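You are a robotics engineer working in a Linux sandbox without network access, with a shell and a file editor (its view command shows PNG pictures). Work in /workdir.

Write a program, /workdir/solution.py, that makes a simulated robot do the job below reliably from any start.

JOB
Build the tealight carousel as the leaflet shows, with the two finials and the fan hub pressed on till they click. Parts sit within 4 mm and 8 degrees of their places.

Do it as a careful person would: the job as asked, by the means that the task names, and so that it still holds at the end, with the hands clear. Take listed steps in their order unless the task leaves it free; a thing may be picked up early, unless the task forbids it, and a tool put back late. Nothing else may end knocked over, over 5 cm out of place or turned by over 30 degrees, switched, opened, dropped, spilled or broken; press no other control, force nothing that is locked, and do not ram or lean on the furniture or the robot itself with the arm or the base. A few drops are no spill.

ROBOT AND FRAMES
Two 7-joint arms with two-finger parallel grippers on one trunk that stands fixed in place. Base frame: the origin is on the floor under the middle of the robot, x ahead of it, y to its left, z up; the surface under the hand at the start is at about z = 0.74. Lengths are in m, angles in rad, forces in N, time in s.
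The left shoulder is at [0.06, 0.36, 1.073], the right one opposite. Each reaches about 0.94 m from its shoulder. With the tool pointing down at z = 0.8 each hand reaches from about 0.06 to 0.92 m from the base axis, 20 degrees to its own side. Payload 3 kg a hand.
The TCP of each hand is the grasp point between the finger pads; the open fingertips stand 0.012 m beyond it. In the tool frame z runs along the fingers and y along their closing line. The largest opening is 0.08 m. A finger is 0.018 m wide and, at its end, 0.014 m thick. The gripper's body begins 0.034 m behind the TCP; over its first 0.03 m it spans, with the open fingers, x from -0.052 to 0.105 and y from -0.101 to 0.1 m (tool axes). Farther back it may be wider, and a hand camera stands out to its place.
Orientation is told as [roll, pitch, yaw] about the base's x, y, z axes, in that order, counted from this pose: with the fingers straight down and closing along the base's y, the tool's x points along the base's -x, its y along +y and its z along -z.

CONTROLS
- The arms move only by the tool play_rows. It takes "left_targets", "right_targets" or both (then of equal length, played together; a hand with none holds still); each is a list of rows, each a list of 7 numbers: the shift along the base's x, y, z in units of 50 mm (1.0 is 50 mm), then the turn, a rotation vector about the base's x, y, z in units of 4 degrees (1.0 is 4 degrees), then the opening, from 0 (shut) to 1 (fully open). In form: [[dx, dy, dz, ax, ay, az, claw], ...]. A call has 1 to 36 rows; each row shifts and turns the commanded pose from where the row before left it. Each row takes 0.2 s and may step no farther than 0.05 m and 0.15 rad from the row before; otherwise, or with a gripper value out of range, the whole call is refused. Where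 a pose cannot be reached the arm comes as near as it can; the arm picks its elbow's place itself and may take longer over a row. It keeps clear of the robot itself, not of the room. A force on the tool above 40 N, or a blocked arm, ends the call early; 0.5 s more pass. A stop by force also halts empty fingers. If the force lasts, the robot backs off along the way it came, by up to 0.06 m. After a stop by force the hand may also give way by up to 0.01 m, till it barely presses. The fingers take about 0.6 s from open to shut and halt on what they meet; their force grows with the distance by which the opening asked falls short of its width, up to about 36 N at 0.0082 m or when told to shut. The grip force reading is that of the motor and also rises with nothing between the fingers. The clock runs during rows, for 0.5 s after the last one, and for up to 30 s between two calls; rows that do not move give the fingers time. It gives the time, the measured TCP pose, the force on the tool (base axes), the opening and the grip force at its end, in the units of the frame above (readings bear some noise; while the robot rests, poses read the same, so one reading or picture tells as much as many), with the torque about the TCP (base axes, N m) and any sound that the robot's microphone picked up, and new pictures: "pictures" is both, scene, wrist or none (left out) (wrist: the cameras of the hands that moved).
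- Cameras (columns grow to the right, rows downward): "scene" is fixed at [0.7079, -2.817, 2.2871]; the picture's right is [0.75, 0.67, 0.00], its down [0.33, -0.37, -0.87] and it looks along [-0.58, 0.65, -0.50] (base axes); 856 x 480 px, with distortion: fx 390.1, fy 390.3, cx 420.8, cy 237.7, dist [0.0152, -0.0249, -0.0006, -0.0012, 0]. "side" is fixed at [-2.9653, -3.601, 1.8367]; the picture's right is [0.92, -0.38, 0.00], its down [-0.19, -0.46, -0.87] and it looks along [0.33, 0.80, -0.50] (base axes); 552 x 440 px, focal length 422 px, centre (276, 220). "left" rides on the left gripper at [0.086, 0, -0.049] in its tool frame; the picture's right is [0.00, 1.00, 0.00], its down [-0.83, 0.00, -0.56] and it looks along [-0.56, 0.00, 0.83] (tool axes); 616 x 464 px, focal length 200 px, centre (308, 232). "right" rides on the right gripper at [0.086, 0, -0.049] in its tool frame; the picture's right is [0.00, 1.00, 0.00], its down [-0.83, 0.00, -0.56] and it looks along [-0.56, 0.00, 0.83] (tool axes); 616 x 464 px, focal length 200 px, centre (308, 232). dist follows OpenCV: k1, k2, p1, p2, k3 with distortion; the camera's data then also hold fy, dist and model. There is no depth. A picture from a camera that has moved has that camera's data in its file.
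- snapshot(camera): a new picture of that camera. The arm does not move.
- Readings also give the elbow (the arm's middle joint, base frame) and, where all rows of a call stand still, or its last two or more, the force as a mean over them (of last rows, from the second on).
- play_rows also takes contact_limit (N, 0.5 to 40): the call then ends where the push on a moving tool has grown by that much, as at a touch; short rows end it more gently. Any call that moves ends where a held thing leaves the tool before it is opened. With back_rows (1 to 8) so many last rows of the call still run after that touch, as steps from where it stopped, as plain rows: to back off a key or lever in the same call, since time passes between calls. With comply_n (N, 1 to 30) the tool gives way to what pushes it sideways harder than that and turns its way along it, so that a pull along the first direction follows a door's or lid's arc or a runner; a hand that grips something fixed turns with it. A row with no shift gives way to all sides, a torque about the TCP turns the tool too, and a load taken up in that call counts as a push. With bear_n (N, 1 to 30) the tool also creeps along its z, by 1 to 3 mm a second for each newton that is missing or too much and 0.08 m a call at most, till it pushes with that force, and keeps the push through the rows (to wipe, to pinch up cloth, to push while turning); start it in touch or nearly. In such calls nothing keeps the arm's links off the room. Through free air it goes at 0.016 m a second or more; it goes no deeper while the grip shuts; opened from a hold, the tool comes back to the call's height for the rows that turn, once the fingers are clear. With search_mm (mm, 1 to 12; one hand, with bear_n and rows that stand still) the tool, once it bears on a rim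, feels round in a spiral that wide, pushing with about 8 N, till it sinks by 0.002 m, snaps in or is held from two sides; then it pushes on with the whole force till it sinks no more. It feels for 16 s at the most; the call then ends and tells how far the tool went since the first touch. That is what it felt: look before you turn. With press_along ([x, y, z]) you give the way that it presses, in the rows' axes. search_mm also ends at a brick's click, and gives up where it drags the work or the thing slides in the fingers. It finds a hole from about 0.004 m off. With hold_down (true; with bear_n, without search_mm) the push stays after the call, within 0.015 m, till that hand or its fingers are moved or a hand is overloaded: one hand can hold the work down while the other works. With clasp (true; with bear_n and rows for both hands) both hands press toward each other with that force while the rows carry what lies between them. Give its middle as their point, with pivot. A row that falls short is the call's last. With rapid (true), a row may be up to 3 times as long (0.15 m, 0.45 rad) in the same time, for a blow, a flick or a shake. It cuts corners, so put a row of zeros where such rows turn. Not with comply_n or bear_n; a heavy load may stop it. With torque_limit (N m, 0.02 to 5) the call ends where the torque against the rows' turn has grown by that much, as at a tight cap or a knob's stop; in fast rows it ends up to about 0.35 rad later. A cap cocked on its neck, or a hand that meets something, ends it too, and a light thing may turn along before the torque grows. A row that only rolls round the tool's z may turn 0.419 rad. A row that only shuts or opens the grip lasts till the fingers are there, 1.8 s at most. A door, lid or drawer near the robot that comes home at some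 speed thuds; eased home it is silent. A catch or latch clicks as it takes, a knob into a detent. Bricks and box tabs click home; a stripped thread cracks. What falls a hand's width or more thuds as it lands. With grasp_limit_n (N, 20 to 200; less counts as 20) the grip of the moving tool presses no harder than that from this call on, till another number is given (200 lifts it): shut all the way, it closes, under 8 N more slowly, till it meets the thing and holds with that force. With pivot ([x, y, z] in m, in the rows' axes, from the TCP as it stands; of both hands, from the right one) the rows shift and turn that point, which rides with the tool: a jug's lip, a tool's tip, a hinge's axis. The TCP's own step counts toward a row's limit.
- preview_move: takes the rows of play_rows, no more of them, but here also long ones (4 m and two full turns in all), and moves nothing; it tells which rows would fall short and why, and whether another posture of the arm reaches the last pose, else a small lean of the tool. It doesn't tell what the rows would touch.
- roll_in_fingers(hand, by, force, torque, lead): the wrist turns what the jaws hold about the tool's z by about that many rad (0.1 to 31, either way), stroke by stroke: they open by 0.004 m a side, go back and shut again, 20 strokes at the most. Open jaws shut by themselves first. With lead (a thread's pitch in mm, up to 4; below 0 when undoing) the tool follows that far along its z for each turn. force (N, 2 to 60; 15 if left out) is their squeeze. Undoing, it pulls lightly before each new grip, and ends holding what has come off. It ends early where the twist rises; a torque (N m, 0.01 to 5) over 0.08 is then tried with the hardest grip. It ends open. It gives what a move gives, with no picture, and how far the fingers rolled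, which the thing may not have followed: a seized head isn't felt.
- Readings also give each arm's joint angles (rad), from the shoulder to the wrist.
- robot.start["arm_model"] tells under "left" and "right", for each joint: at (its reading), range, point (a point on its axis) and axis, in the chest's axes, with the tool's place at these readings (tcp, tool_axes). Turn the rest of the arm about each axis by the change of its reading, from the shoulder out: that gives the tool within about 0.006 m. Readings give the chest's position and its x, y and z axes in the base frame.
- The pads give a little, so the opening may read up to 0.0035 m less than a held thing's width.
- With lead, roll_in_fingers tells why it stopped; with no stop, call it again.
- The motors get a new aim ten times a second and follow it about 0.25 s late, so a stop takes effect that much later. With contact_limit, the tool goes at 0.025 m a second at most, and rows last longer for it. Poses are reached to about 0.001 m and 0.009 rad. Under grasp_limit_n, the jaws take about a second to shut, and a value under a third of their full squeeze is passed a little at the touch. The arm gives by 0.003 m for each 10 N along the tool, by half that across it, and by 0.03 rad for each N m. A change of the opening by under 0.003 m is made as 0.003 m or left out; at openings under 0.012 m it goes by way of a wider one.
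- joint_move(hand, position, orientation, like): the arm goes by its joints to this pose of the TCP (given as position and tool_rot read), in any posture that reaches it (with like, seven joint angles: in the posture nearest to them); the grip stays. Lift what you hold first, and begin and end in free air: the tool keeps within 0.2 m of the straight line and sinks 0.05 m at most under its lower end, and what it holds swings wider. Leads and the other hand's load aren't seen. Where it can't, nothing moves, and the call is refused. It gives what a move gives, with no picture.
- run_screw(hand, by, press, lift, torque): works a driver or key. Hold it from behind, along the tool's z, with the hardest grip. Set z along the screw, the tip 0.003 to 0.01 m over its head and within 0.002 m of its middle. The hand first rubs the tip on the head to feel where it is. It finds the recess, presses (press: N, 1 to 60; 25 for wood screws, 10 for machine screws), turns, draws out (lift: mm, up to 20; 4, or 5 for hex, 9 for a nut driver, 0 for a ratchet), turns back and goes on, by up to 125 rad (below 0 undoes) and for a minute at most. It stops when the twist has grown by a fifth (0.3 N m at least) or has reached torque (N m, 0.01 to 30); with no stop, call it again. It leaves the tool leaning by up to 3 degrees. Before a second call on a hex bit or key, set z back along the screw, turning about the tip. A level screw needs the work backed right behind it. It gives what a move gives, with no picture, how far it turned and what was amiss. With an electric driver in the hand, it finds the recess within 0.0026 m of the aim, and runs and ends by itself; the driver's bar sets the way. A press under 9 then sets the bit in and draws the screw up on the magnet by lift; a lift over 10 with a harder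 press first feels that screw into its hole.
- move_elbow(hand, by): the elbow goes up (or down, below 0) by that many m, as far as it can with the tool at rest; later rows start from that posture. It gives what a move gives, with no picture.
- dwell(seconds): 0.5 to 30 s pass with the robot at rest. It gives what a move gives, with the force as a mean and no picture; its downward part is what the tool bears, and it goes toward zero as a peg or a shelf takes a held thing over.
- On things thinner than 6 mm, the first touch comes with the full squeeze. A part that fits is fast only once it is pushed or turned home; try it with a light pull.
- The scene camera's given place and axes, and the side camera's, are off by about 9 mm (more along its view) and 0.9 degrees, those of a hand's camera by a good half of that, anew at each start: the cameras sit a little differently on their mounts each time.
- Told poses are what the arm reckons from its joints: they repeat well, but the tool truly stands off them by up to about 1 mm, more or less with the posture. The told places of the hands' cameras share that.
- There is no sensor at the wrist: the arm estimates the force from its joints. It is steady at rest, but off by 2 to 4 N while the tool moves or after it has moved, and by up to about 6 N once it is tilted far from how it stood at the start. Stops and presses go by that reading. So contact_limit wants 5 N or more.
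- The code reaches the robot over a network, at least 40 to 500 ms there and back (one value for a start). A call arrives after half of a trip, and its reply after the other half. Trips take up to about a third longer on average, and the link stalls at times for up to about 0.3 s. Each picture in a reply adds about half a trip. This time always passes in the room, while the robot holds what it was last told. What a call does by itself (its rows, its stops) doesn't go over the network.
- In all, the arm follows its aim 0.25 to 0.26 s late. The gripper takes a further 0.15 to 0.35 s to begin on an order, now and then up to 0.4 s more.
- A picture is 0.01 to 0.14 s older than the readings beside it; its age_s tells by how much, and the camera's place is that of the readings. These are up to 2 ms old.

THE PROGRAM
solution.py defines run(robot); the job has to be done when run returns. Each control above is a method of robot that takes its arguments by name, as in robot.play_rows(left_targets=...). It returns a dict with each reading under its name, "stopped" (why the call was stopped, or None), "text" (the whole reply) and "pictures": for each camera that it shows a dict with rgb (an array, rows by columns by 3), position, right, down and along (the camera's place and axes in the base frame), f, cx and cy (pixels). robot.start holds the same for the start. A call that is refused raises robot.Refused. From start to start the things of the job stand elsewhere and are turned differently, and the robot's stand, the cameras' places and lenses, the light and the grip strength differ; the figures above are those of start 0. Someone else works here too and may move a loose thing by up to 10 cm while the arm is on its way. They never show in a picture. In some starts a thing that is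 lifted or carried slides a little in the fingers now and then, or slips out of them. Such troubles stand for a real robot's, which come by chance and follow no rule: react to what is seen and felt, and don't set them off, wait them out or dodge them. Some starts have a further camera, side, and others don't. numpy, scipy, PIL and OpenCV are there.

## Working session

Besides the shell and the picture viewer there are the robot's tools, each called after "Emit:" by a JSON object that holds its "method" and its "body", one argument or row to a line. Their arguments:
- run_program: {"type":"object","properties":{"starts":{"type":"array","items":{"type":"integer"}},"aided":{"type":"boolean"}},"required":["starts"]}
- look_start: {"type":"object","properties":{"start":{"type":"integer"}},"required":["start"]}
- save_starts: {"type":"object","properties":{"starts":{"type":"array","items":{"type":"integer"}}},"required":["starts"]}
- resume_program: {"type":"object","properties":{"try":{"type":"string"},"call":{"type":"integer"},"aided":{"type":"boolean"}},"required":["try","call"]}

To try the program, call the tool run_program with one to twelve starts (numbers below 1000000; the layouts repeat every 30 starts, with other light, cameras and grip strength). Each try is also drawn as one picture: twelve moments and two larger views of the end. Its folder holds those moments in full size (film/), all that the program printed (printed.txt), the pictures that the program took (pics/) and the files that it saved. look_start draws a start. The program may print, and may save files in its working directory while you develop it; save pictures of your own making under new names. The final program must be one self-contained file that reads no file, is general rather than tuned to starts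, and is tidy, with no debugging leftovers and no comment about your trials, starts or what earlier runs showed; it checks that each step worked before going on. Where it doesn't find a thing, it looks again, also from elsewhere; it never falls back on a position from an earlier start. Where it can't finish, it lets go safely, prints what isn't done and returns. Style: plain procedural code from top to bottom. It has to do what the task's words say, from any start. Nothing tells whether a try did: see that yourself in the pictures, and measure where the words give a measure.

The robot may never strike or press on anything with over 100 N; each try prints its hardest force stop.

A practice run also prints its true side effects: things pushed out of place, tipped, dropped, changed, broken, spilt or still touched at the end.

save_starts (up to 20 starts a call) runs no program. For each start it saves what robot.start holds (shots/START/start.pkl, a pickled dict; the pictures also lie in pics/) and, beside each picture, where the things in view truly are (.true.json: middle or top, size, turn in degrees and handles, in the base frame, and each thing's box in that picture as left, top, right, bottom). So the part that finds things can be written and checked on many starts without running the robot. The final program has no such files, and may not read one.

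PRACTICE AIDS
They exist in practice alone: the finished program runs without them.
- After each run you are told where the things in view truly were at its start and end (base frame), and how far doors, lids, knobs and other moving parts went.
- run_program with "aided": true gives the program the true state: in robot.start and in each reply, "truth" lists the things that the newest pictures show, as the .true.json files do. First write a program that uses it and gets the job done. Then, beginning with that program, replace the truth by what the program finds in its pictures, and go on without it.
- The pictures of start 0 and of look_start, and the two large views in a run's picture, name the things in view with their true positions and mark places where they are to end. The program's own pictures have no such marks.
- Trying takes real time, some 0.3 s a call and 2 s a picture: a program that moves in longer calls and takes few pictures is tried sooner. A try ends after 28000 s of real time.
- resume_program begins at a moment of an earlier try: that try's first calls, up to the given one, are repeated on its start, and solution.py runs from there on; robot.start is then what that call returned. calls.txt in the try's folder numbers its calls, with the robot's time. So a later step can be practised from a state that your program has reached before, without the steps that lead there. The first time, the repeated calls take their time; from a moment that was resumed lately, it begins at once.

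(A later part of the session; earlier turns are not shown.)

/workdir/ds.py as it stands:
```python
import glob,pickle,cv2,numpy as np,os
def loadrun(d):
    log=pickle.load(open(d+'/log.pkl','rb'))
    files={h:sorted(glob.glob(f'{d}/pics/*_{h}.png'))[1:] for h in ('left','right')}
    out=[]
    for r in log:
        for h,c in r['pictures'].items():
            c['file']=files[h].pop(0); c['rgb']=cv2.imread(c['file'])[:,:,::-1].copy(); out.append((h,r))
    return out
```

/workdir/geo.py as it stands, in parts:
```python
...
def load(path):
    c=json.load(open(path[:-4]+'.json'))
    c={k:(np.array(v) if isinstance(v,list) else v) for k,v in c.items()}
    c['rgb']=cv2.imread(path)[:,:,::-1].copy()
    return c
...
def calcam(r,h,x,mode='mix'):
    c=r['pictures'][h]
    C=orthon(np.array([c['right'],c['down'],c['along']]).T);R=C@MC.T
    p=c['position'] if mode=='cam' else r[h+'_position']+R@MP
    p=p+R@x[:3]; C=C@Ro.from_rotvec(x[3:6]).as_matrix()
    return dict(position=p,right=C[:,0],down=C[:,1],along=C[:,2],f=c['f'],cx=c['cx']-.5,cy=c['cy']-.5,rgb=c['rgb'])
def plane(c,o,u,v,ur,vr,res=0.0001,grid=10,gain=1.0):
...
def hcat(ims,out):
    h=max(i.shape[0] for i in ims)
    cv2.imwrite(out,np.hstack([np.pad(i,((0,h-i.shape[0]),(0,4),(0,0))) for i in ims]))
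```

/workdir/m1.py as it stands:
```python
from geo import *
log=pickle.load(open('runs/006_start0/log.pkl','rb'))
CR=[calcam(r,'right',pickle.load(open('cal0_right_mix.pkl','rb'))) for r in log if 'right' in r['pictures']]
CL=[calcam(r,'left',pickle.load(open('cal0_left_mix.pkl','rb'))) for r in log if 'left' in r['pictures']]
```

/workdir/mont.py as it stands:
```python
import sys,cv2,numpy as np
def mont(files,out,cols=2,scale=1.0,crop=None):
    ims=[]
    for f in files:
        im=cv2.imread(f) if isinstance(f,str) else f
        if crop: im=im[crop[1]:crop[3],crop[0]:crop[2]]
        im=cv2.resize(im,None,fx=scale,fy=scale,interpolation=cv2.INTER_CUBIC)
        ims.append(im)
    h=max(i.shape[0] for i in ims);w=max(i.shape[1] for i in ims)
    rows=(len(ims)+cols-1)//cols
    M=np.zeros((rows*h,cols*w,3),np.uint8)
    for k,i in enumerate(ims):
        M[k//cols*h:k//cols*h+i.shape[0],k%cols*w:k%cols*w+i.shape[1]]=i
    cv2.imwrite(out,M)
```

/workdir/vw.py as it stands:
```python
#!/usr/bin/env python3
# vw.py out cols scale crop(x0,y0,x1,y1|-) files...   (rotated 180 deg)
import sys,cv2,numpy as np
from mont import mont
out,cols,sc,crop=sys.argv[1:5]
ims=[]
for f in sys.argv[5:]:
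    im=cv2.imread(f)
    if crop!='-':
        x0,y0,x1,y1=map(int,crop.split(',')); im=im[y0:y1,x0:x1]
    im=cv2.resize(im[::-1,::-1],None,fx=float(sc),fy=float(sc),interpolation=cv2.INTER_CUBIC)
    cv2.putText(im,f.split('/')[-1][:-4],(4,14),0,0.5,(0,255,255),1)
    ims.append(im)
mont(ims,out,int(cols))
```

```bash
cd /workdir; cut -c1-260 runs/008_start0/notes.txt; ls runs/008_start0/pics/*.png | xargs -n1 basename | tr '\n' ' '
```

```text
  #1 p l 14  t=3.4 [0.5362, 0.0398, 0.9998] [-89.2, 0.0, 0.0] F [-1.4, 2.7, 4.0] w 0.08 0.0  
  #2 p r 4  t=4.9 [0.6583, -0.2271, 0.9799] [0.0, 0.1, 0.0] F [-0.1, -0.7, 1.0] w 0.08 0.1  
  #3 p r 2  t=6.0 [0.6581, -0.227, 0.9798] [0.0, 0.0, 0.0] F [0.6, -1.3, 1.0] w 0.08 0.0  
  #4 p r 7  t=8.1 [0.6583, -0.2268, 0.8219] [0.0, 0.0, 0.0] F [0.9, -0.1, 0.8] w 0.08 0.1  
  #5 p r 11  t=11.2 [0.6585, -0.2269, 0.782] [0.0, 0.0, 0.0] F [0.3, -0.5, 2.0] w 0.08 0.0  
  #6 p r 2  t=13.2 [0.6585, -0.227, 0.782] [0.0, 0.0, 0.0] F [0.4, -0.7, 2.1] w 0.058 35.2  
  #7 p r 7  t=15.3 [0.6582, -0.227, 0.8024] [0.0, 0.0, 0.0] F [-0.4, 0.6, -0.6] w 0.058 36.1  
  #8 p r 8  t=17.7 [0.658, -0.2263, 0.9805] [0.0, 0.0, 0.0] F [2.4, -0.9, -1.3] w 0.058 35.5  
  #9 p r 12  t=20.9 [0.4493, -0.0295, 1.0097] [0.1, 0.0, 90.1] F [0.0, -0.9, -0.1] w 0.058 35.8  
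  #10 p r 4  t=22.5 [0.4489, -0.0202, 1.0107] [0.1, 0.0, 89.9] F [0.4, -1.4, 0.3] w 0.058 35.9  
  #11 p l 4  t=24.0 [0.536, 0.04, 0.9997] [-89.1, 0.1, 0.0] F [-0.5, 0.6, 5.0] w 0.08 0.1  
  #12 p r 11  t=27.0 [0.4502, -0.0196, 1.0] [0.2, -59.9, 89.8] F [-1.8, 1.4, -1.0] w 0.058 36.4  
  #13 p l 4  t=28.5 [0.536, 0.0401, 0.9998] [-89.1, 0.1, 0.0] F [-0.6, -0.1, 4.8] w 0.08 0.1  
  #14 p r 8  t=30.9 [0.4507, -0.0306, 1.0006] [0.0, -0.4, 90.1] F [-0.1, 0.5, 0.4] w 0.058 36.1  
  #15 p r 16  t=34.8 [0.6594, -0.2277, 0.8224] [-0.1, -0.3, 0.3] F [1.0, 0.3, 0.0] w 0.058 35.8  
  #16 p r 9  t=37.3 [0.6594, -0.2275, 0.7975] [-0.1, -0.2, 0.4] F [0.3, 0.1, 0.7] w 0.058 35.8  
  #17 p r 21 {'contact_limit': 8} t=42.1 [0.6592, -0.2271, 0.7819] [-0.1, -0.2, 0.4] F [-0.4, 0.0, 2.0] w 0.058 35.8 stopped in row 20 (right hand): the force on the tool changed by as much as was asked; the commanded pose now lies on the row's line, as far al
  #18 p r 4  t=43.5 [0.6592, -0.2271, 0.7819] [-0.1, -0.2, 0.4] F [-0.3, 0.0, 1.9] w 0.058 36.5  
  #19 p r 2  t=45.0 [0.6592, -0.2271, 0.7819] [-0.1, -0.2, 0.4] F [-0.2, 0.1, 1.8] w 0.08 0.0  
  #20 p r 5  t=46.9 [0.658, -0.2267, 0.9806] [0.0, 0.2, -0.1] F [0.1, -0.5, 0.2] w 0.08 0.0  
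  #21 p r 4  t=48.4 [0.5329, -0.2953, 0.9798] [0.1, 0.0, -0.1] F [0.9, 0.7, 0.8] w 0.08 0.0  
  #22 p r 2  t=49.9 [0.5334, -0.295, 0.9799] [0.0, 0.1, -0.1] F [0.7, 0.6, 0.7] w 0.04 0.1  
  #23 p r 8  t=52.2 [0.5331, -0.2956, 0.814] [0.0, 0.1, -0.1] F [-0.1, -0.3, 0.7] w 0.04 0.2  
  #24 p r 11  t=55.2 [0.5335, -0.2957, 0.7737] [0.0, 0.1, -0.1] F [-0.9, 0.7, 0.1] w 0.04 0.0  
  #25 p r 2  t=56.9 [0.5334, -0.2957, 0.7737] [0.0, 0.1, -0.1] F [-1.2, 0.5, 0.2] w 0.015 36.1  
  #26 p r 7  t=59.0 [0.5335, -0.2957, 0.7946] [0.0, 0.1, -0.1] F [0.0, 0.7, -0.1] w 0.015 36.3  
  #27 p r 8  t=61.3 [0.5329, -0.2953, 0.9806] [0.0, 0.1, -0.1] F [1.6, -0.7, -0.5] w 0.015 36.3  
  #28 p r 12  t=64.5 [0.4491, -0.0302, 1.01] [-0.1, 0.2, 89.8] F [0.5, -1.2, 0.2] w 0.015 36.2  
  #29 p r 4  t=66.1 [0.4492, -0.0199, 1.0104] [-0.1, 0.1, 89.7] F [1.3, -0.8, -0.3] w 0.015 36.2  
  #30 p l 4  t=67.5 [0.536, 0.0399, 0.9997] [-89.1, 0.1, 0.0] F [-1.7, 1.0, 4.4] w 0.08 0.0  
  #31 p r 11  t=70.6 [0.4505, -0.0202, 0.9999] [-0.4, -59.9, 90.4] F [-1.4, -0.5, 1.0] w 0.015 36.4  
  #32 p l 4  t=72.1 [0.536, 0.04, 0.9997] [-89.1, 0.1, 0.0] F [-1.0, 0.9, 4.5] w 0.08 0.1  
  #33 p r 8  t=74.5 [0.4489, -0.0299, 1.0002] [0.2, 0.2, 90.1] F [-1.2, 0.6, 0.1] w 0.015 36.5  
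  #34 p r 17  t=78.6 [0.5332, -0.2956, 0.8145] [0.1, -0.3, 0.1] F [0.0, 0.0, 0.5] w 0.015 35.5  
  #35 p r 9  t=81.1 [0.5338, -0.2949, 0.7892] [0.1, -0.2, 0.1] F [0.0, 0.1, 1.1] w 0.015 36.3  
  #36 p r 21 {'contact_limit': 8} t=86.1 [0.5338, -0.2949, 0.7725] [0.1, -0.2, 0.1] F [0.5, 0.6, 0.2] w 0.015 36.9 stopped in row 21 (right hand): the force on the tool changed by as much as was asked; the commanded pose now lies on the row's line, as far alon
  #37 p r 4  t=87.6 [0.5338, -0.2949, 0.7726] [0.1, -0.2, 0.1] F [0.6, 0.7, 0.3] w 0.015 36.3  
  #38 p r 2  t=89.1 [0.5338, -0.2949, 0.7727] [0.1, -0.2, 0.1] F [0.6, 0.6, 0.3] w 0.04 0.1  
  #39 p r 6  t=91.0 [0.5332, -0.2952, 0.9805] [0.2, 0.1, -0.4] F [-0.4, 0.7, -0.2] w 0.04 0.0  
  #40 p r 3  t=92.3 [0.6042, -0.3525, 0.9807] [0.2, 0.3, -0.4] F [0.6, -0.3, -0.5] w 0.04 0.1  
  #41 p r 2  t=93.8 [0.6041, -0.3525, 0.9804] [0.1, 0.2, -0.4] F [0.8, -0.2, -0.6] w 0.05 0.1  
  #42 p r 8  t=96.1 [0.6037, -0.3527, 0.8154] [0.1, 0.2, -0.4] F [0.7, 0.0, 0.2] w 0.05 0.0  
  #43 p r 11  t=99.1 [0.6045, -0.352, 0.7761] [0.1, 0.2, -0.4] F [-0.6, -0.6, -0.1] w 0.05 0.0  
  #44 p r 2  t=100.6 [0.6045, -0.3521, 0.7753] [0.1, 0.2, -0.4] F [-0.7, -0.6, -0.2] w 0.023 36.0  
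  #45 p r 7  t=102.7 [0.6042, -0.3518, 0.796] [0.1, 0.2, -0.4] F [-0.2, -0.6, 0.0] w 0.023 35.9  
  #46 p r 8  t=105.0 [0.6037, -0.3521, 0.9811] [0.1, 0.2, -0.4] F [1.2, -0.4, -0.2] w 0.023 36.1  
  #47 p r 12  t=108.3 [0.4493, -0.0305, 1.0206] [0.1, 0.1, 89.7] F [0.6, -0.1, -0.1] w 0.023 36.2  
  #48 p r 4  t=109.8 [0.4487, -0.02, 1.0204] [0.0, 0.1, 89.7] F [0.3, -0.5, 0.1] w 0.023 36.3  
  #49 p l 4  t=111.3 [0.536, 0.0401, 0.9997] [-89.1, 0.1, 0.0] F [-3.6, 0.1, 3.4] w 0.08 0.1  
  #50 p r 11  t=114.4 [0.4501, -0.0204, 0.9998] [0.0, -59.9, 90.0] F [-2.6, 2.1, -0.6] w 0.023 35.8  
  #51 p l 4  t=115.9 [0.536, 0.04, 0.9997] [-89.1, 0.1, 0.0] F [-2.5, 0.9, 4.9] w 0.08 0.0  
  #52 p r 8  t=118.3 [0.4507, -0.03, 1.0] [-0.1, -0.2, 90.1] F [-0.6, -0.7, -0.1] w 0.023 36.3  
  #53 p r 17  t=122.4 [0.605, -0.3512, 0.8141] [-0.1, -0.2, 0.4] F [-0.4, 1.2, 1.0] w 0.023 36.0  
  #54 p r 9  t=124.9 [0.605, -0.3518, 0.7896] [-0.1, -0.1, 0.4] F [-0.1, 0.8, 0.8] w 0.023 36.0  
  #55 p r 21 {'contact_limit': 8} t=128.4 [0.6051, -0.3516, 0.7813] [-0.1, -0.1, 0.4] F [-0.5, -0.4, 0.7] w 0.023 35.7 stopped in row 14 (right hand): the force on the tool changed by as much as was asked; the commanded pose now lies on the row's line, as far 
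  #56 p r 4  t=129.9 [0.6052, -0.3517, 0.7813] [-0.1, -0.1, 0.4] F [-0.7, -0.2, 0.7] w 0.023 35.9  
  #57 p r 2  t=131.4 [0.6052, -0.3517, 0.7813] [-0.1, -0.1, 0.4] F [-0.4, -0.3, 0.6] w 0.05 0.0  
  #58 p r 5  t=133.1 [0.6045, -0.3516, 0.9789] [0.3, -0.1, -0.1] F [1.1, -0.1, -0.1] w 0.05 0.0  
  #59 p r 6  t=135.0 [0.7502, -0.2059, 0.9802] [0.2, 0.0, -0.2] F [-0.8, -0.9, 0.9] w 0.05 0.1  
  #60 p r 2  t=136.1 [0.7501, -0.2066, 0.9796] [0.3, -0.1, -0.1] F [-0.5, -0.9, 0.5] w 0.05 0.0  
  #61 p r 6  t=138.1 [0.7505, -0.2063, 0.8876] [0.3, -0.1, -0.1] F [0.2, 0.0, 0.7] w 0.05 0.1  
  #62 p r 11  t=141.1 [0.7504, -0.2061, 0.8482] [0.3, -0.1, -0.1] F [0.2, -0.1, -0.6] w 0.05 0.0  
  #63 p r 2  t=142.8 [0.7505, -0.2061, 0.8483] [0.3, -0.1, -0.1] F [0.3, 0.0, -0.7] w 0.0165 36.2  
  #64 p r 7  t=144.9 [0.7505, -0.2062, 0.8689] [0.3, -0.1, -0.1] F [0.2, -0.4, -1.4] w 0.0165 36.2  
  #65 p r 6  t=146.8 [0.75, -0.2063, 0.9806] [0.3, -0.1, -0.1] F [0.5, 0.4, 0.0] w 0.0165 36.6  
  #66 p r 12  t=150.0 [0.45, -0.0306, 1.1002] [0.0, 0.0, 90.0] F [0.5, -0.9, -0.5] w 0.0165 36.0  
  #67 p r 4  t=151.6 [0.4498, -0.0202, 1.1001] [0.1, 0.0, 89.8] F [0.6, -0.6, -0.7] w 0.0165 35.8  
  #68 p l 4  t=153.1 [0.536, 0.0398, 0.9998] [-89.1, 0.1, 0.0] F [-0.8, 0.8, 4.6] w 0.08 0.1  
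  #69 p r 3  t=154.5 [0.4508, -0.0301, 0.9999] [0.0, 0.0, 89.8] F [1.6, -0.8, 0.2] w 0.0165 36.0  
  #70 p r 15  t=158.2 [0.751, -0.2063, 0.8878] [-0.1, 0.1, 0.3] F [0.2, 1.2, 1.4] w 0.0165 35.8  
  #71 p r 9  t=160.7 [0.7513, -0.2061, 0.8633] [-0.1, 0.1, -0.1] F [0.6, -0.4, 1.3] w 0.0165 36.3  
  #72 p r 21 {'contact_limit': 8} t=165.8 [0.7517, -0.2061, 0.8481] [-0.1, 0.1, -0.1] F [0.4, -1.2, 1.4] w 0.0165 36.8 stopped in row 21 (right hand): the force on the tool changed by as much as was asked; the commanded pose now lies on the row's line, as far 
  #73 p r 4  t=167.3 [0.7512, -0.2065, 0.8481] [0.1, 0.0, -0.1] F [1.4, -0.4, 1.2] w 0.0165 35.5  
  #74 p r 2  t=168.8 [0.751, -0.2065, 0.8483] [0.1, 0.0, -0.1] F [0.3, -1.2, 1.2] w 0.0495 0.0  
  #75 p r 4  t=170.3 [0.7488, -0.2069, 0.9792] [0.1, 0.0, -0.2] F [-0.3, -1.3, -1.0] w 0.0495 0.1  
  #76 p r 5  t=172.0 [0.7193, -0.3646, 0.9806] [0.2, -0.2, 0.0] F [-0.2, 0.9, 0.0] w 0.0495 0.1  
  #77 p r 2  t=173.5 [0.7194, -0.3648, 0.9804] [0.1, -0.1, 0.0] F [0.3, 0.7, 0.2] w 0.0295 0.1  
  #78 p r 5  t=175.2 [0.7193, -0.365, 0.915] [0.1, -0.1, 0.0] F [0.1, -0.9, 0.5] w 0.0295 0.0  
  #79 p r 11  t=178.3 [0.7198, -0.365, 0.8756] [0.1, -0.1, 0.0] F [0.4, -1.7, 1.0] w 0.0295 0.0  
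  #80 p r 2  t=179.8 [0.7198, -0.365, 0.8757] [0.1, -0.1, 0.0] F [0.5, -1.7, 1.1] w 0.0055 35.9  
  #81 p r 7  t=181.9 [0.7192, -0.3649, 0.8958] [0.1, -0.1, 0.0] F [0.5, -0.8, -0.5] w 0.0055 36.1  
  #82 p r 6  t=183.8 [0.7194, -0.3652, 0.9807] [0.1, -0.1, 0.0] F [0.0, -1.2, -0.2] w 0.0055 36.4  
  #83 p r 12  t=186.9 [0.4495, -0.0299, 1.1151] [0.1, -0.3, 90.4] F [-0.4, -1.3, -0.4] w 0.0055 36.1  
  #84 p r 4  t=188.5 [0.4493, -0.0201, 1.1148] [0.2, -0.4, 90.2] F [-0.4, -1.0, -0.2] w 0.0055 36.1  
  #85 p l 4  t=190.0 [0.536, 0.0399, 0.9998] [-89.1, 0.1, 0.0] F [-1.6, 0.9, 4.1] w 0.08 0.1  
  #86 p r 3  t=191.6 [0.4505, -0.0298, 0.9995] [0.0, 0.2, 89.7] F [0.0, -0.9, -1.4] w 0.0055 36.1  
  #87 p r 14  t=195.1 [0.7199, -0.3654, 0.9157] [-0.1, 0.1, 0.0] F [1.0, -1.8, -0.1] w 0.0055 35.9  
  #88 p r 9  t=197.6 [0.7201, -0.3646, 0.8905] [-0.1, 0.3, 0.1] F [0.6, -0.5, 0.7] w 0.0055 36.1  
  #89 p r 21 {'contact_limit': 8} t=202.6 [0.7207, -0.3651, 0.8754] [-0.1, 0.2, 0.1] F [0.4, 0.4, 0.4] w 0.0055 36.2 stopped in row 21 (right hand): the force on the tool changed by as much as was asked; the commanded pose now lies on the row's line, as far al
  #90 p r 4  t=204.1 [0.7207, -0.3651, 0.8754] [-0.1, 0.3, 0.1] F [0.3, 0.5, 0.5] w 0.0055 36.3  
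  #91 p r 2  t=205.6 [0.7207, -0.3651, 0.8754] [-0.1, 0.2, 0.1] F [0.4, 0.2, 0.3] w 0.0305 0.1  
  #92 p r 3  t=206.9 [0.7197, -0.3646, 0.9798] [-0.1, 0.2, 0.1] F [0.1, -0.9, -0.6] w 0.0305 0.0  
  #93 p r 8  t=210.0 [0.4504, -0.3993, 1.05] [0.2, 0.0, -0.4] F [0.3, -0.7, 1.2] w 0.0305 0.0  
  #94 p l 12  t=213.1 [0.536, 0.2003, 1.0504] [-0.1, 0.1, 0.1] F [-1.4, -1.6, 0.9] w 0.08 0.1  
  #95 p r 18  t=218.1 [0.535, -0.0415, 0.9994] [89.0, -0.1, 0.2] F [-2.9, -0.2, -1.6] w 0.0305 0.1  
  #96 p l 12  t=221.2 [0.6201, 0.2754, 0.9802] [0.1, -0.2, -89.1] F [-0.8, -1.7, 0.6] w 0.08 0.1  
  #97 p l 2  t=222.9 [0.62, 0.2755, 0.9802] [0.1, -0.2, -89.0] F [-0.4, -1.7, 0.4] w 0.03 0.1  
  #98 p l 8  t=225.2 [0.6203, 0.2754, 0.8192] [0.1, -0.2, -89.0] F [-2.2, -1.2, 0.4] w 0.03 0.1  
  #99 p l 11  t=228.2 [0.6201, 0.2756, 0.7798] [0.1, -0.2, -89.0] F [-1.0, -0.6, 3.5] w 0.03 0.1  
  #100 p l 2  t=229.7 [0.6197, 0.2743, 0.7801] [0.2, -0.3, -89.1] F [-2.3, -2.2, 3.1] w 0.0107 35.7  
  #101 p l 7  t=231.8 [0.6201, 0.2751, 0.7995] [0.1, -0.2, -89.0] F [0.8, 0.4, 0.3] w 0.0092 36.2  
  #102 p l 8  t=234.1 [0.6198, 0.2751, 0.9811] [0.1, -0.2, -89.0] F [-1.6, 0.3, -0.3] w 0.0092 36.5  
  #103 p l 6  t=236.1 [0.4508, 0.1505, 1.0005] [0.1, -0.2, -88.9] F [1.2, -0.8, 1.1] w 0.0092 36.2  
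  #104 p l 15  t=239.7 [0.4508, 0.0205, 1.0053] [0.0, -0.3, -0.3] F [0.6, -0.7, 1.2] w 0.0092 36.6  
  #105 p r 4  t=241.2 [0.5344, -0.0411, 0.9991] [89.0, -0.1, 0.2] F [-4.1, 0.7, -1.0] w 0.0305 0.1  
  #106 p l 9  t=243.8 [0.4499, 0.0201, 1.0047] [0.2, 0.2, -44.5] F [-0.2, -0.8, -0.8] w 0.0092 36.0  
  #107 p r 4  t=245.3 [0.5344, -0.041, 0.9991] [89.0, -0.1, 0.2] F [-4.0, 0.8, -0.8] w 0.0305 0.1  
  #108 p l 9  t=247.9 [0.4503, 0.0398, 1.0058] [0.0, 0.0, -90.0] F [-1.1, -2.2, 0.1] w 0.0092 36.4  
  #109 p r 4  t=249.4 [0.5344, -0.0409, 0.9991] [89.0, -0.1, 0.2] F [-4.0, 1.0, -0.6] w 0.0305 0.0  
  #110 p l 15  t=253.2 [0.45, 0.0205, 1.0047] [-0.2, 0.1, 180.0] F [1.4, 3.2, 1.5] w 0.0092 36.1  
  #111 p r 4  t=254.7 [0.5344, -0.041, 0.9991] [89.0, -0.1, 0.2] F [-3.9, 1.0, -0.7] w 0.0305 0.1  
  #112 p l 11  t=259.9 [0.4502, 0.0192, 1.0052] [59.9, -0.2, -179.9] F [-1.6, 1.3, 4.2] w 0.0092 36.3  
  #113 p r 4  t=261.4 [0.5347, -0.0414, 0.9991] [89.0, -0.1, 0.2] F [-3.9, 0.6, -0.6] w 0.0305 0.0  
  #114 p l 31  t=268.4 [0.4506, 0.0206, 0.9997] [0.0, -0.2, -0.5] F [-0.1, 0.5, 1.0] w 0.0092 35.8  
  #115 p l 11  t=271.3 [0.4498, 0.0206, 1.0044] [-59.9, 0.2, 0.1] F [0.6, -0.8, 3.1] w 0.0092 36.0  
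  #116 p r 4  t=272.8 [0.5347, -0.0412, 0.999] [89.0, -0.1, 0.2] F [-4.2, 0.5, -0.4] w 0.0305 0.1  
  #117 p l 19  t=277.4 [0.45, 0.1493, 1.0013] [-0.3, 0.2, -89.4] F [-0.7, 0.3, 2.2] w 0.0092 35.5  
  #118 p l 9  t=280.0 [0.6196, 0.2505, 0.9012] [-0.1, -0.1, -89.3] F [-1.0, -0.2, 1.8] w 0.0092 36.1  
  #119 p l 8  t=282.4 [0.6194, 0.2745, 0.8196] [0.0, -0.1, -89.3] F [1.0, -0.1, 0.0] w 0.0092 36.1  
  #120 p l 9  t=284.9 [0.6201, 0.275, 0.7956] [-0.1, -0.1, -89.3] F [-0.2, 1.2, 1.0] w 0.0092 36.1  
  #121 p l 21 {'contact_limit': 8} t=288.9 [0.6205, 0.2749, 0.7832] [-0.1, -0.1, -89.3] F [1.4, -1.1, 2.6] w 0.0092 35.7 stopped in row 17 (left hand): the force on the tool changed by as much as was asked; the commanded pose now lies on the row's line, as far
  #122 p l 4  t=290.4 [0.6205, 0.2749, 0.7832] [-0.1, -0.1, -89.3] F [0.9, -1.2, 2.4] w 0.0092 36.0  
  #123 p l 2  t=291.8 [0.6202, 0.2747, 0.7831] [-0.1, -0.1, -89.3] F [-1.9, -0.7, 0.7] w 0.0302 0.1  
  #124 p l 5  t=293.5 [0.6183, 0.2753, 0.9795] [0.0, -0.1, -89.3] F [-0.7, -1.4, 0.6] w 0.0302 0.0  
000_left.png 000_right.png 000_scene.png 000_side.png 005_right.png 010_right.png 014_left.png 017_left.png 031_right.png 036_right.png 040_left.png 043_left.png 057_right.png 062_right.png 066_left.png 069_left.png 082_right.png 087_right.png 091_left.png 103_right.png 108_right.png 112_left.png 127_left.png 132_left.png 135_right.png 138_right.png 140_right.png 142_right.png 145_right.png 148_right.png 151_left.png 
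```

```bash
cd /workdir; grep -m1 "stopped in row" runs/008_start0/notes.txt | cut -c150-; cd runs/008_start0/pics; python3 ../../../vw.py ../../../v/a.png 3 0.85 - 014_left.png 017_left.png 040_left.png 043_left.png 066_left.png 091_left.png 112_left.png 135_right.png 145_right.png 2>&1 || true; cd /workdir; PYTHONPATH=. python3 vw.py v/a.png 3 0.85 - runs/008_start0/pics/{014_left,017_left,040_left,043_left,066_left,091_left,112_left,135_right,145_right}.png
```

```text
the force on the tool changed by as much as was asked; the commanded pose now lies on the row's line, as far along as the tool got {'stopped in row 20 (right hand)': "the force on the tool changed by as much as was asked; the commanded pose now lies on the row's line, as far along as the tool got"}Traceback (most recent call last):
  File "/workdir/vw.py", line 3, in <module>
    import sys,cv2,numpy as np
ModuleNotFoundError: No module named 'cv2'
```

View /workdir/v/a.png

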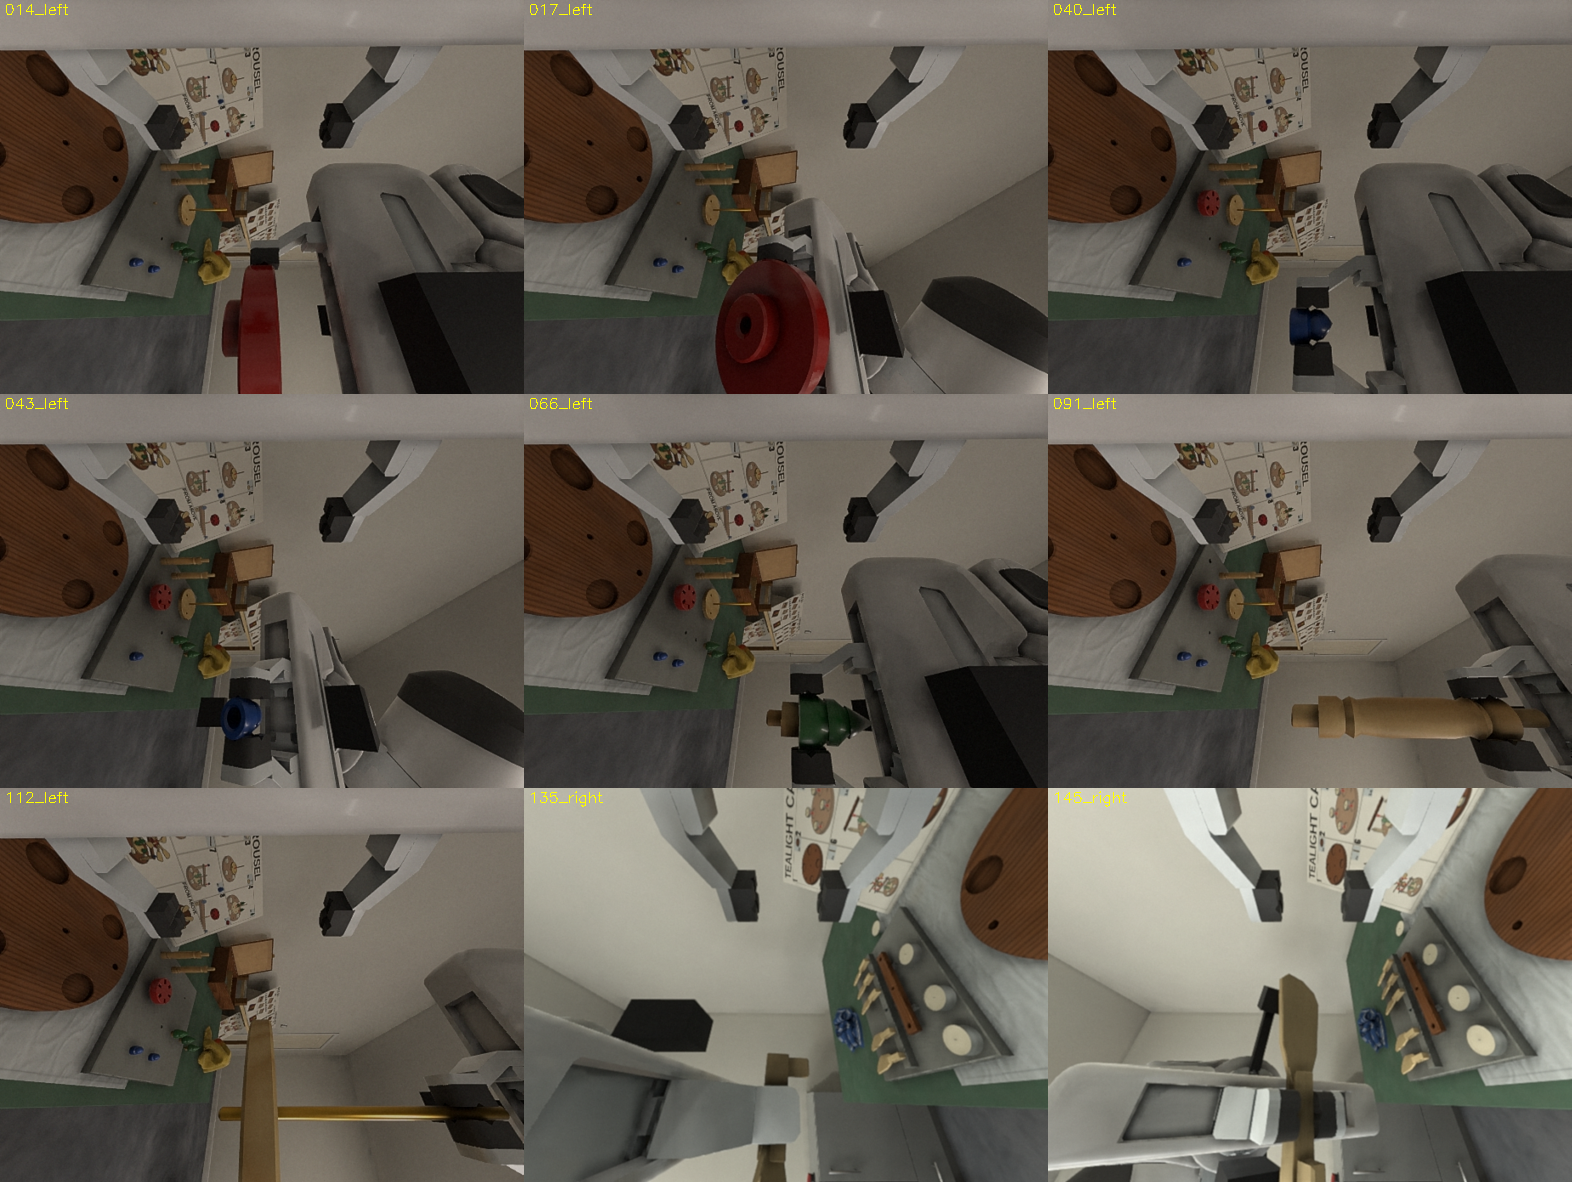

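```bash
cd /workdir; cat > m2.py <<'EOF'
from geo import *
from ds import loadrun
L=loadrun('runs/008_start0')
C={}
for h,r in L:
    n=r['pictures'][h]['file'].split('/')[-1][:3]
    C[int(n)]=calcam(r,h,pickle.load(open(f'cal0_{h}_mix.pkl','rb'))); C[int(n)]['r']=r
def tp(n,h):
    r=C[n]['r']; return np.array(r[h+'_position']),Ro.from_euler('xyz',r[h+'_tool_rot']).as_matrix()
def sv(n,ur,vr,res=.0001,h='right',gain=1.9,dy=0):
    p,R=tp(n,h); return plane(C[n],p+[0,dy,0],[-1,0,0],[0,0,1],ur,vr,res=res,gain=gain,grid=5 if res<=.0001 else 10)
def uv(n,z,r,res=.0001,h='right',gain=1.9):
    p,R=tp(n,h); return plane(C[n],p+R[:,2]*z*1e-3,R[:,1],R[:,0],(-r,r),(-r,r),res=res,gain=gain,grid=5)
EOF
python3 - <<'EOF'
from m2 import *
hcat([sv(14,(-36,36),(-30,12)),sv(40,(-15,15),(-22,16)),sv(66,(-18,18),(-32,38))],'v/a.png')
hcat([uv(17,-23,32),uv(43,-16,14),uv(69,-25,16)],'v/b.png')
a,b=cv2.imread('v/a.png'),cv2.imread('v/b.png');w=max(a.shape[1],b.shape[1])
cv2.imwrite('v/a.png',np.vstack([np.pad(i,((0,0),(0,w-i.shape[1]),(0,0))) for i in (a,b)]))
EOF
```

```text
(no output)
```

View /workdir/v/a.png

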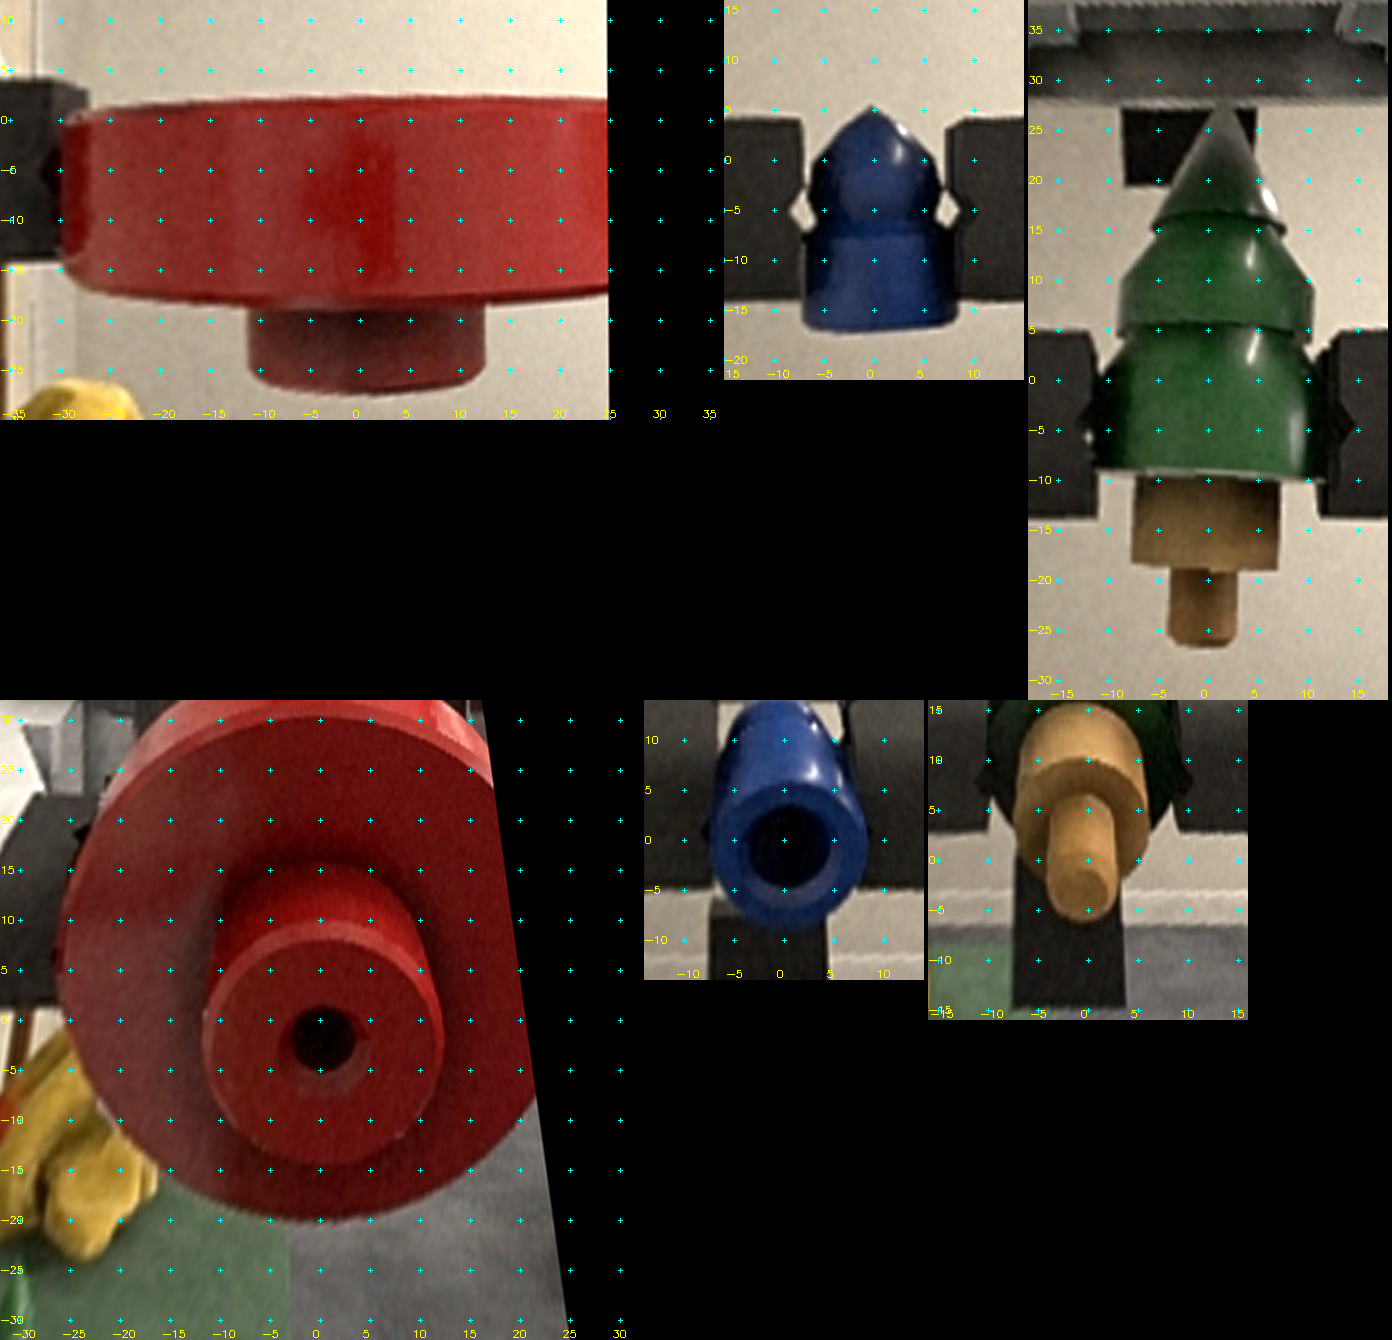

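```bash
cd /workdir; python3 - <<'EOF'
from m2 import *
hcat([sv(91,(-16,16),(-112,30),res=.00015),sv(112,(-55,25),(-138,20),res=.00015)],'v/a.png')
EOF
python3 vw.py v/b.png 3 0.85 - runs/008_start0/pics/{132_left,135_right,138_right,140_right,142_right,148_right}.png
```

```text
(no output)
```

View /workdir/v/a.png

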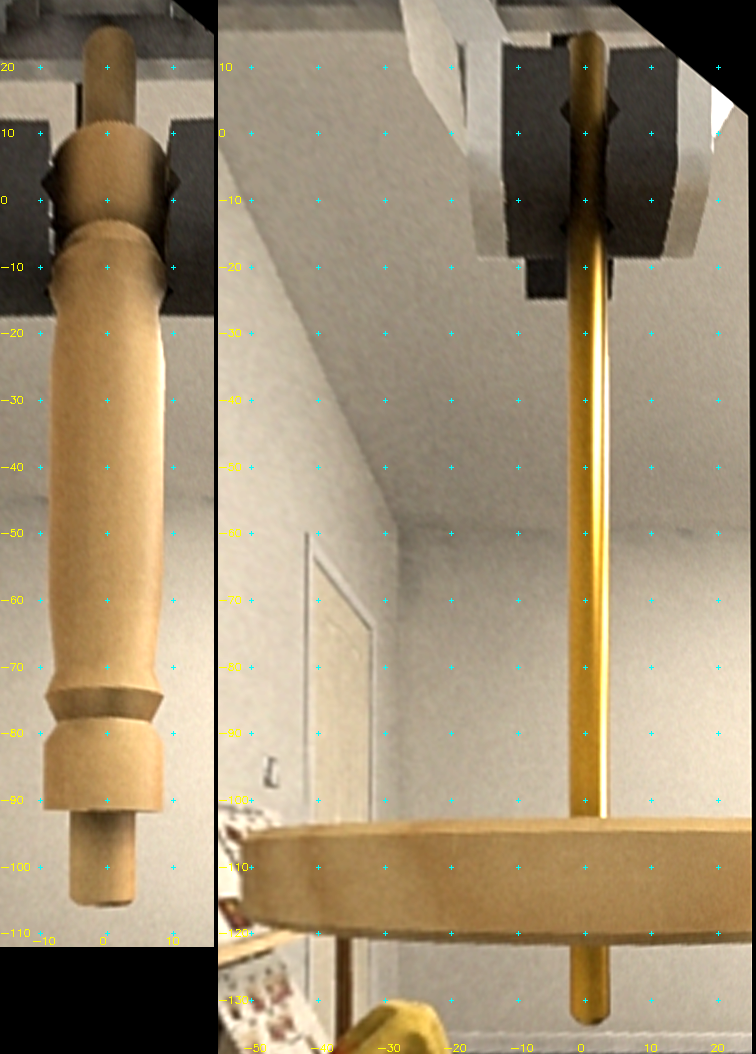

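View /workdir/v/b.png

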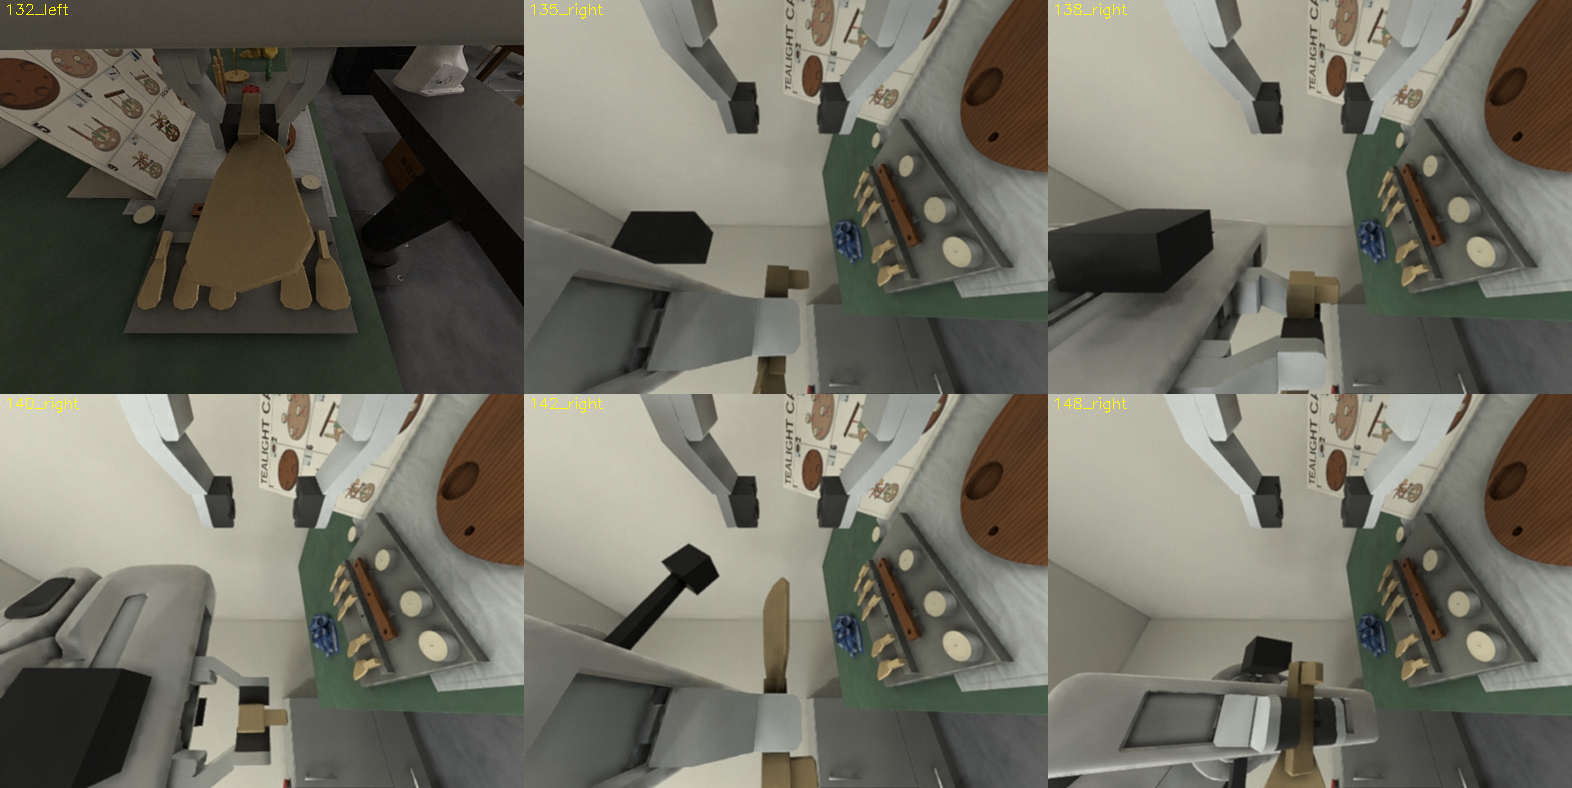

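```bash
cd /workdir; python3 - <<'EOF'
from m2 import *
def vv(n,ur,vr,dy=0,res=.0001):
    p,R=tp(n,'left'); return plane(C[n],p+[0,dy,0],[1,0,0],[0,0,1],ur,vr,res=res,gain=1.3,grid=5)
def un(n,z,ur,vr):
    p,R=tp(n,'left'); return plane(C[n],p+R[:,2]*z*1e-3,R[:,0],R[:,1],ur,vr,res=.0001,gain=1.3,grid=5)
ims=[vv(135,(-35,35),(-24,14),-.004),vv(140,(-18,18),(-24,14),-.027),vv(142,(-35,85),(-24,20),-.004),un(148,8,(-35,40),(-16,16))]
for n in (135,140,142,148): print(tp(n,'left')[0],C[n]['position'])
hcat(ims[:2],'v/a.png');hcat(ims[2:3],'v/b.png');hcat(ims[3:],'v/c.png')
A=[cv2.imread(f'v/{k}.png') for k in 'abc'];w=max(a.shape[1] for a in A)
cv2.imwrite('v/a.png',np.vstack([np.pad(i,((0,0),(0,w-i.shape[1]),(0,0))) for i in A]))
EOF
```

```text
[0.4508 0.0206 1.0053] [ 0.45561473 -0.0823328   1.00099592]
[0.4503 0.0398 1.0058] [ 0.45562045 -0.08214373  1.00099601]
[0.45   0.0206 1.0046] [ 0.45562045 -0.08224373  1.00099601]
[0.4497 0.0205 1.0045] [ 0.45592045 -0.08244373  1.00089601]
```

View /workdir/v/a.png

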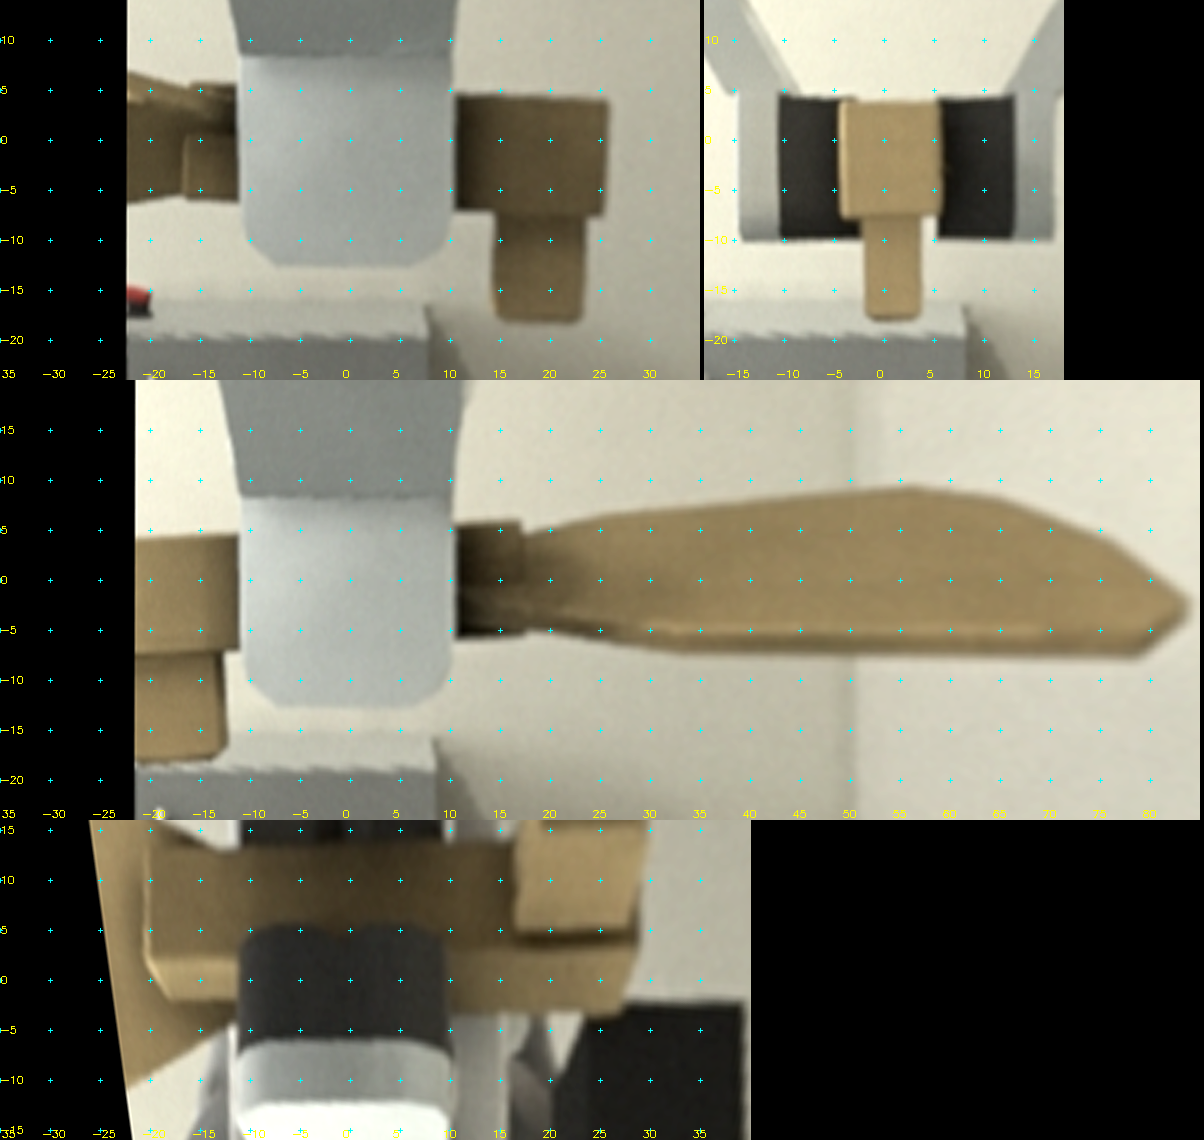

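```bash
cd /workdir; python3 - <<'EOF'
from m2 import *
import m1
# vane k=2 and 1 in tray: tab centre ~ centre - 45 along axis
ims=[]
for c,o in [(C[127],[.5716,.253,.776]),(m1.CL[10],[.5716,.253,.776]),(C[151],[.5716,.256,.776])]:
  print(c['position'])
  for th in (28,):
    R=Ro.from_euler('xyz',[th,3,91],degrees=True).as_matrix()
    ims.append(plane(c,o,R[:,0],R[:,1],(-12,108),(-30,30),res=.00012,gain=1.7,grid=10))
cv2.imwrite('v/a.png',np.vstack(ims))
EOF
```

```text
[0.61294718 0.35714851 0.87083932]
[0.52825359 0.26403881 0.86217679]
[0.61284092 0.33215889 0.95306176]
```

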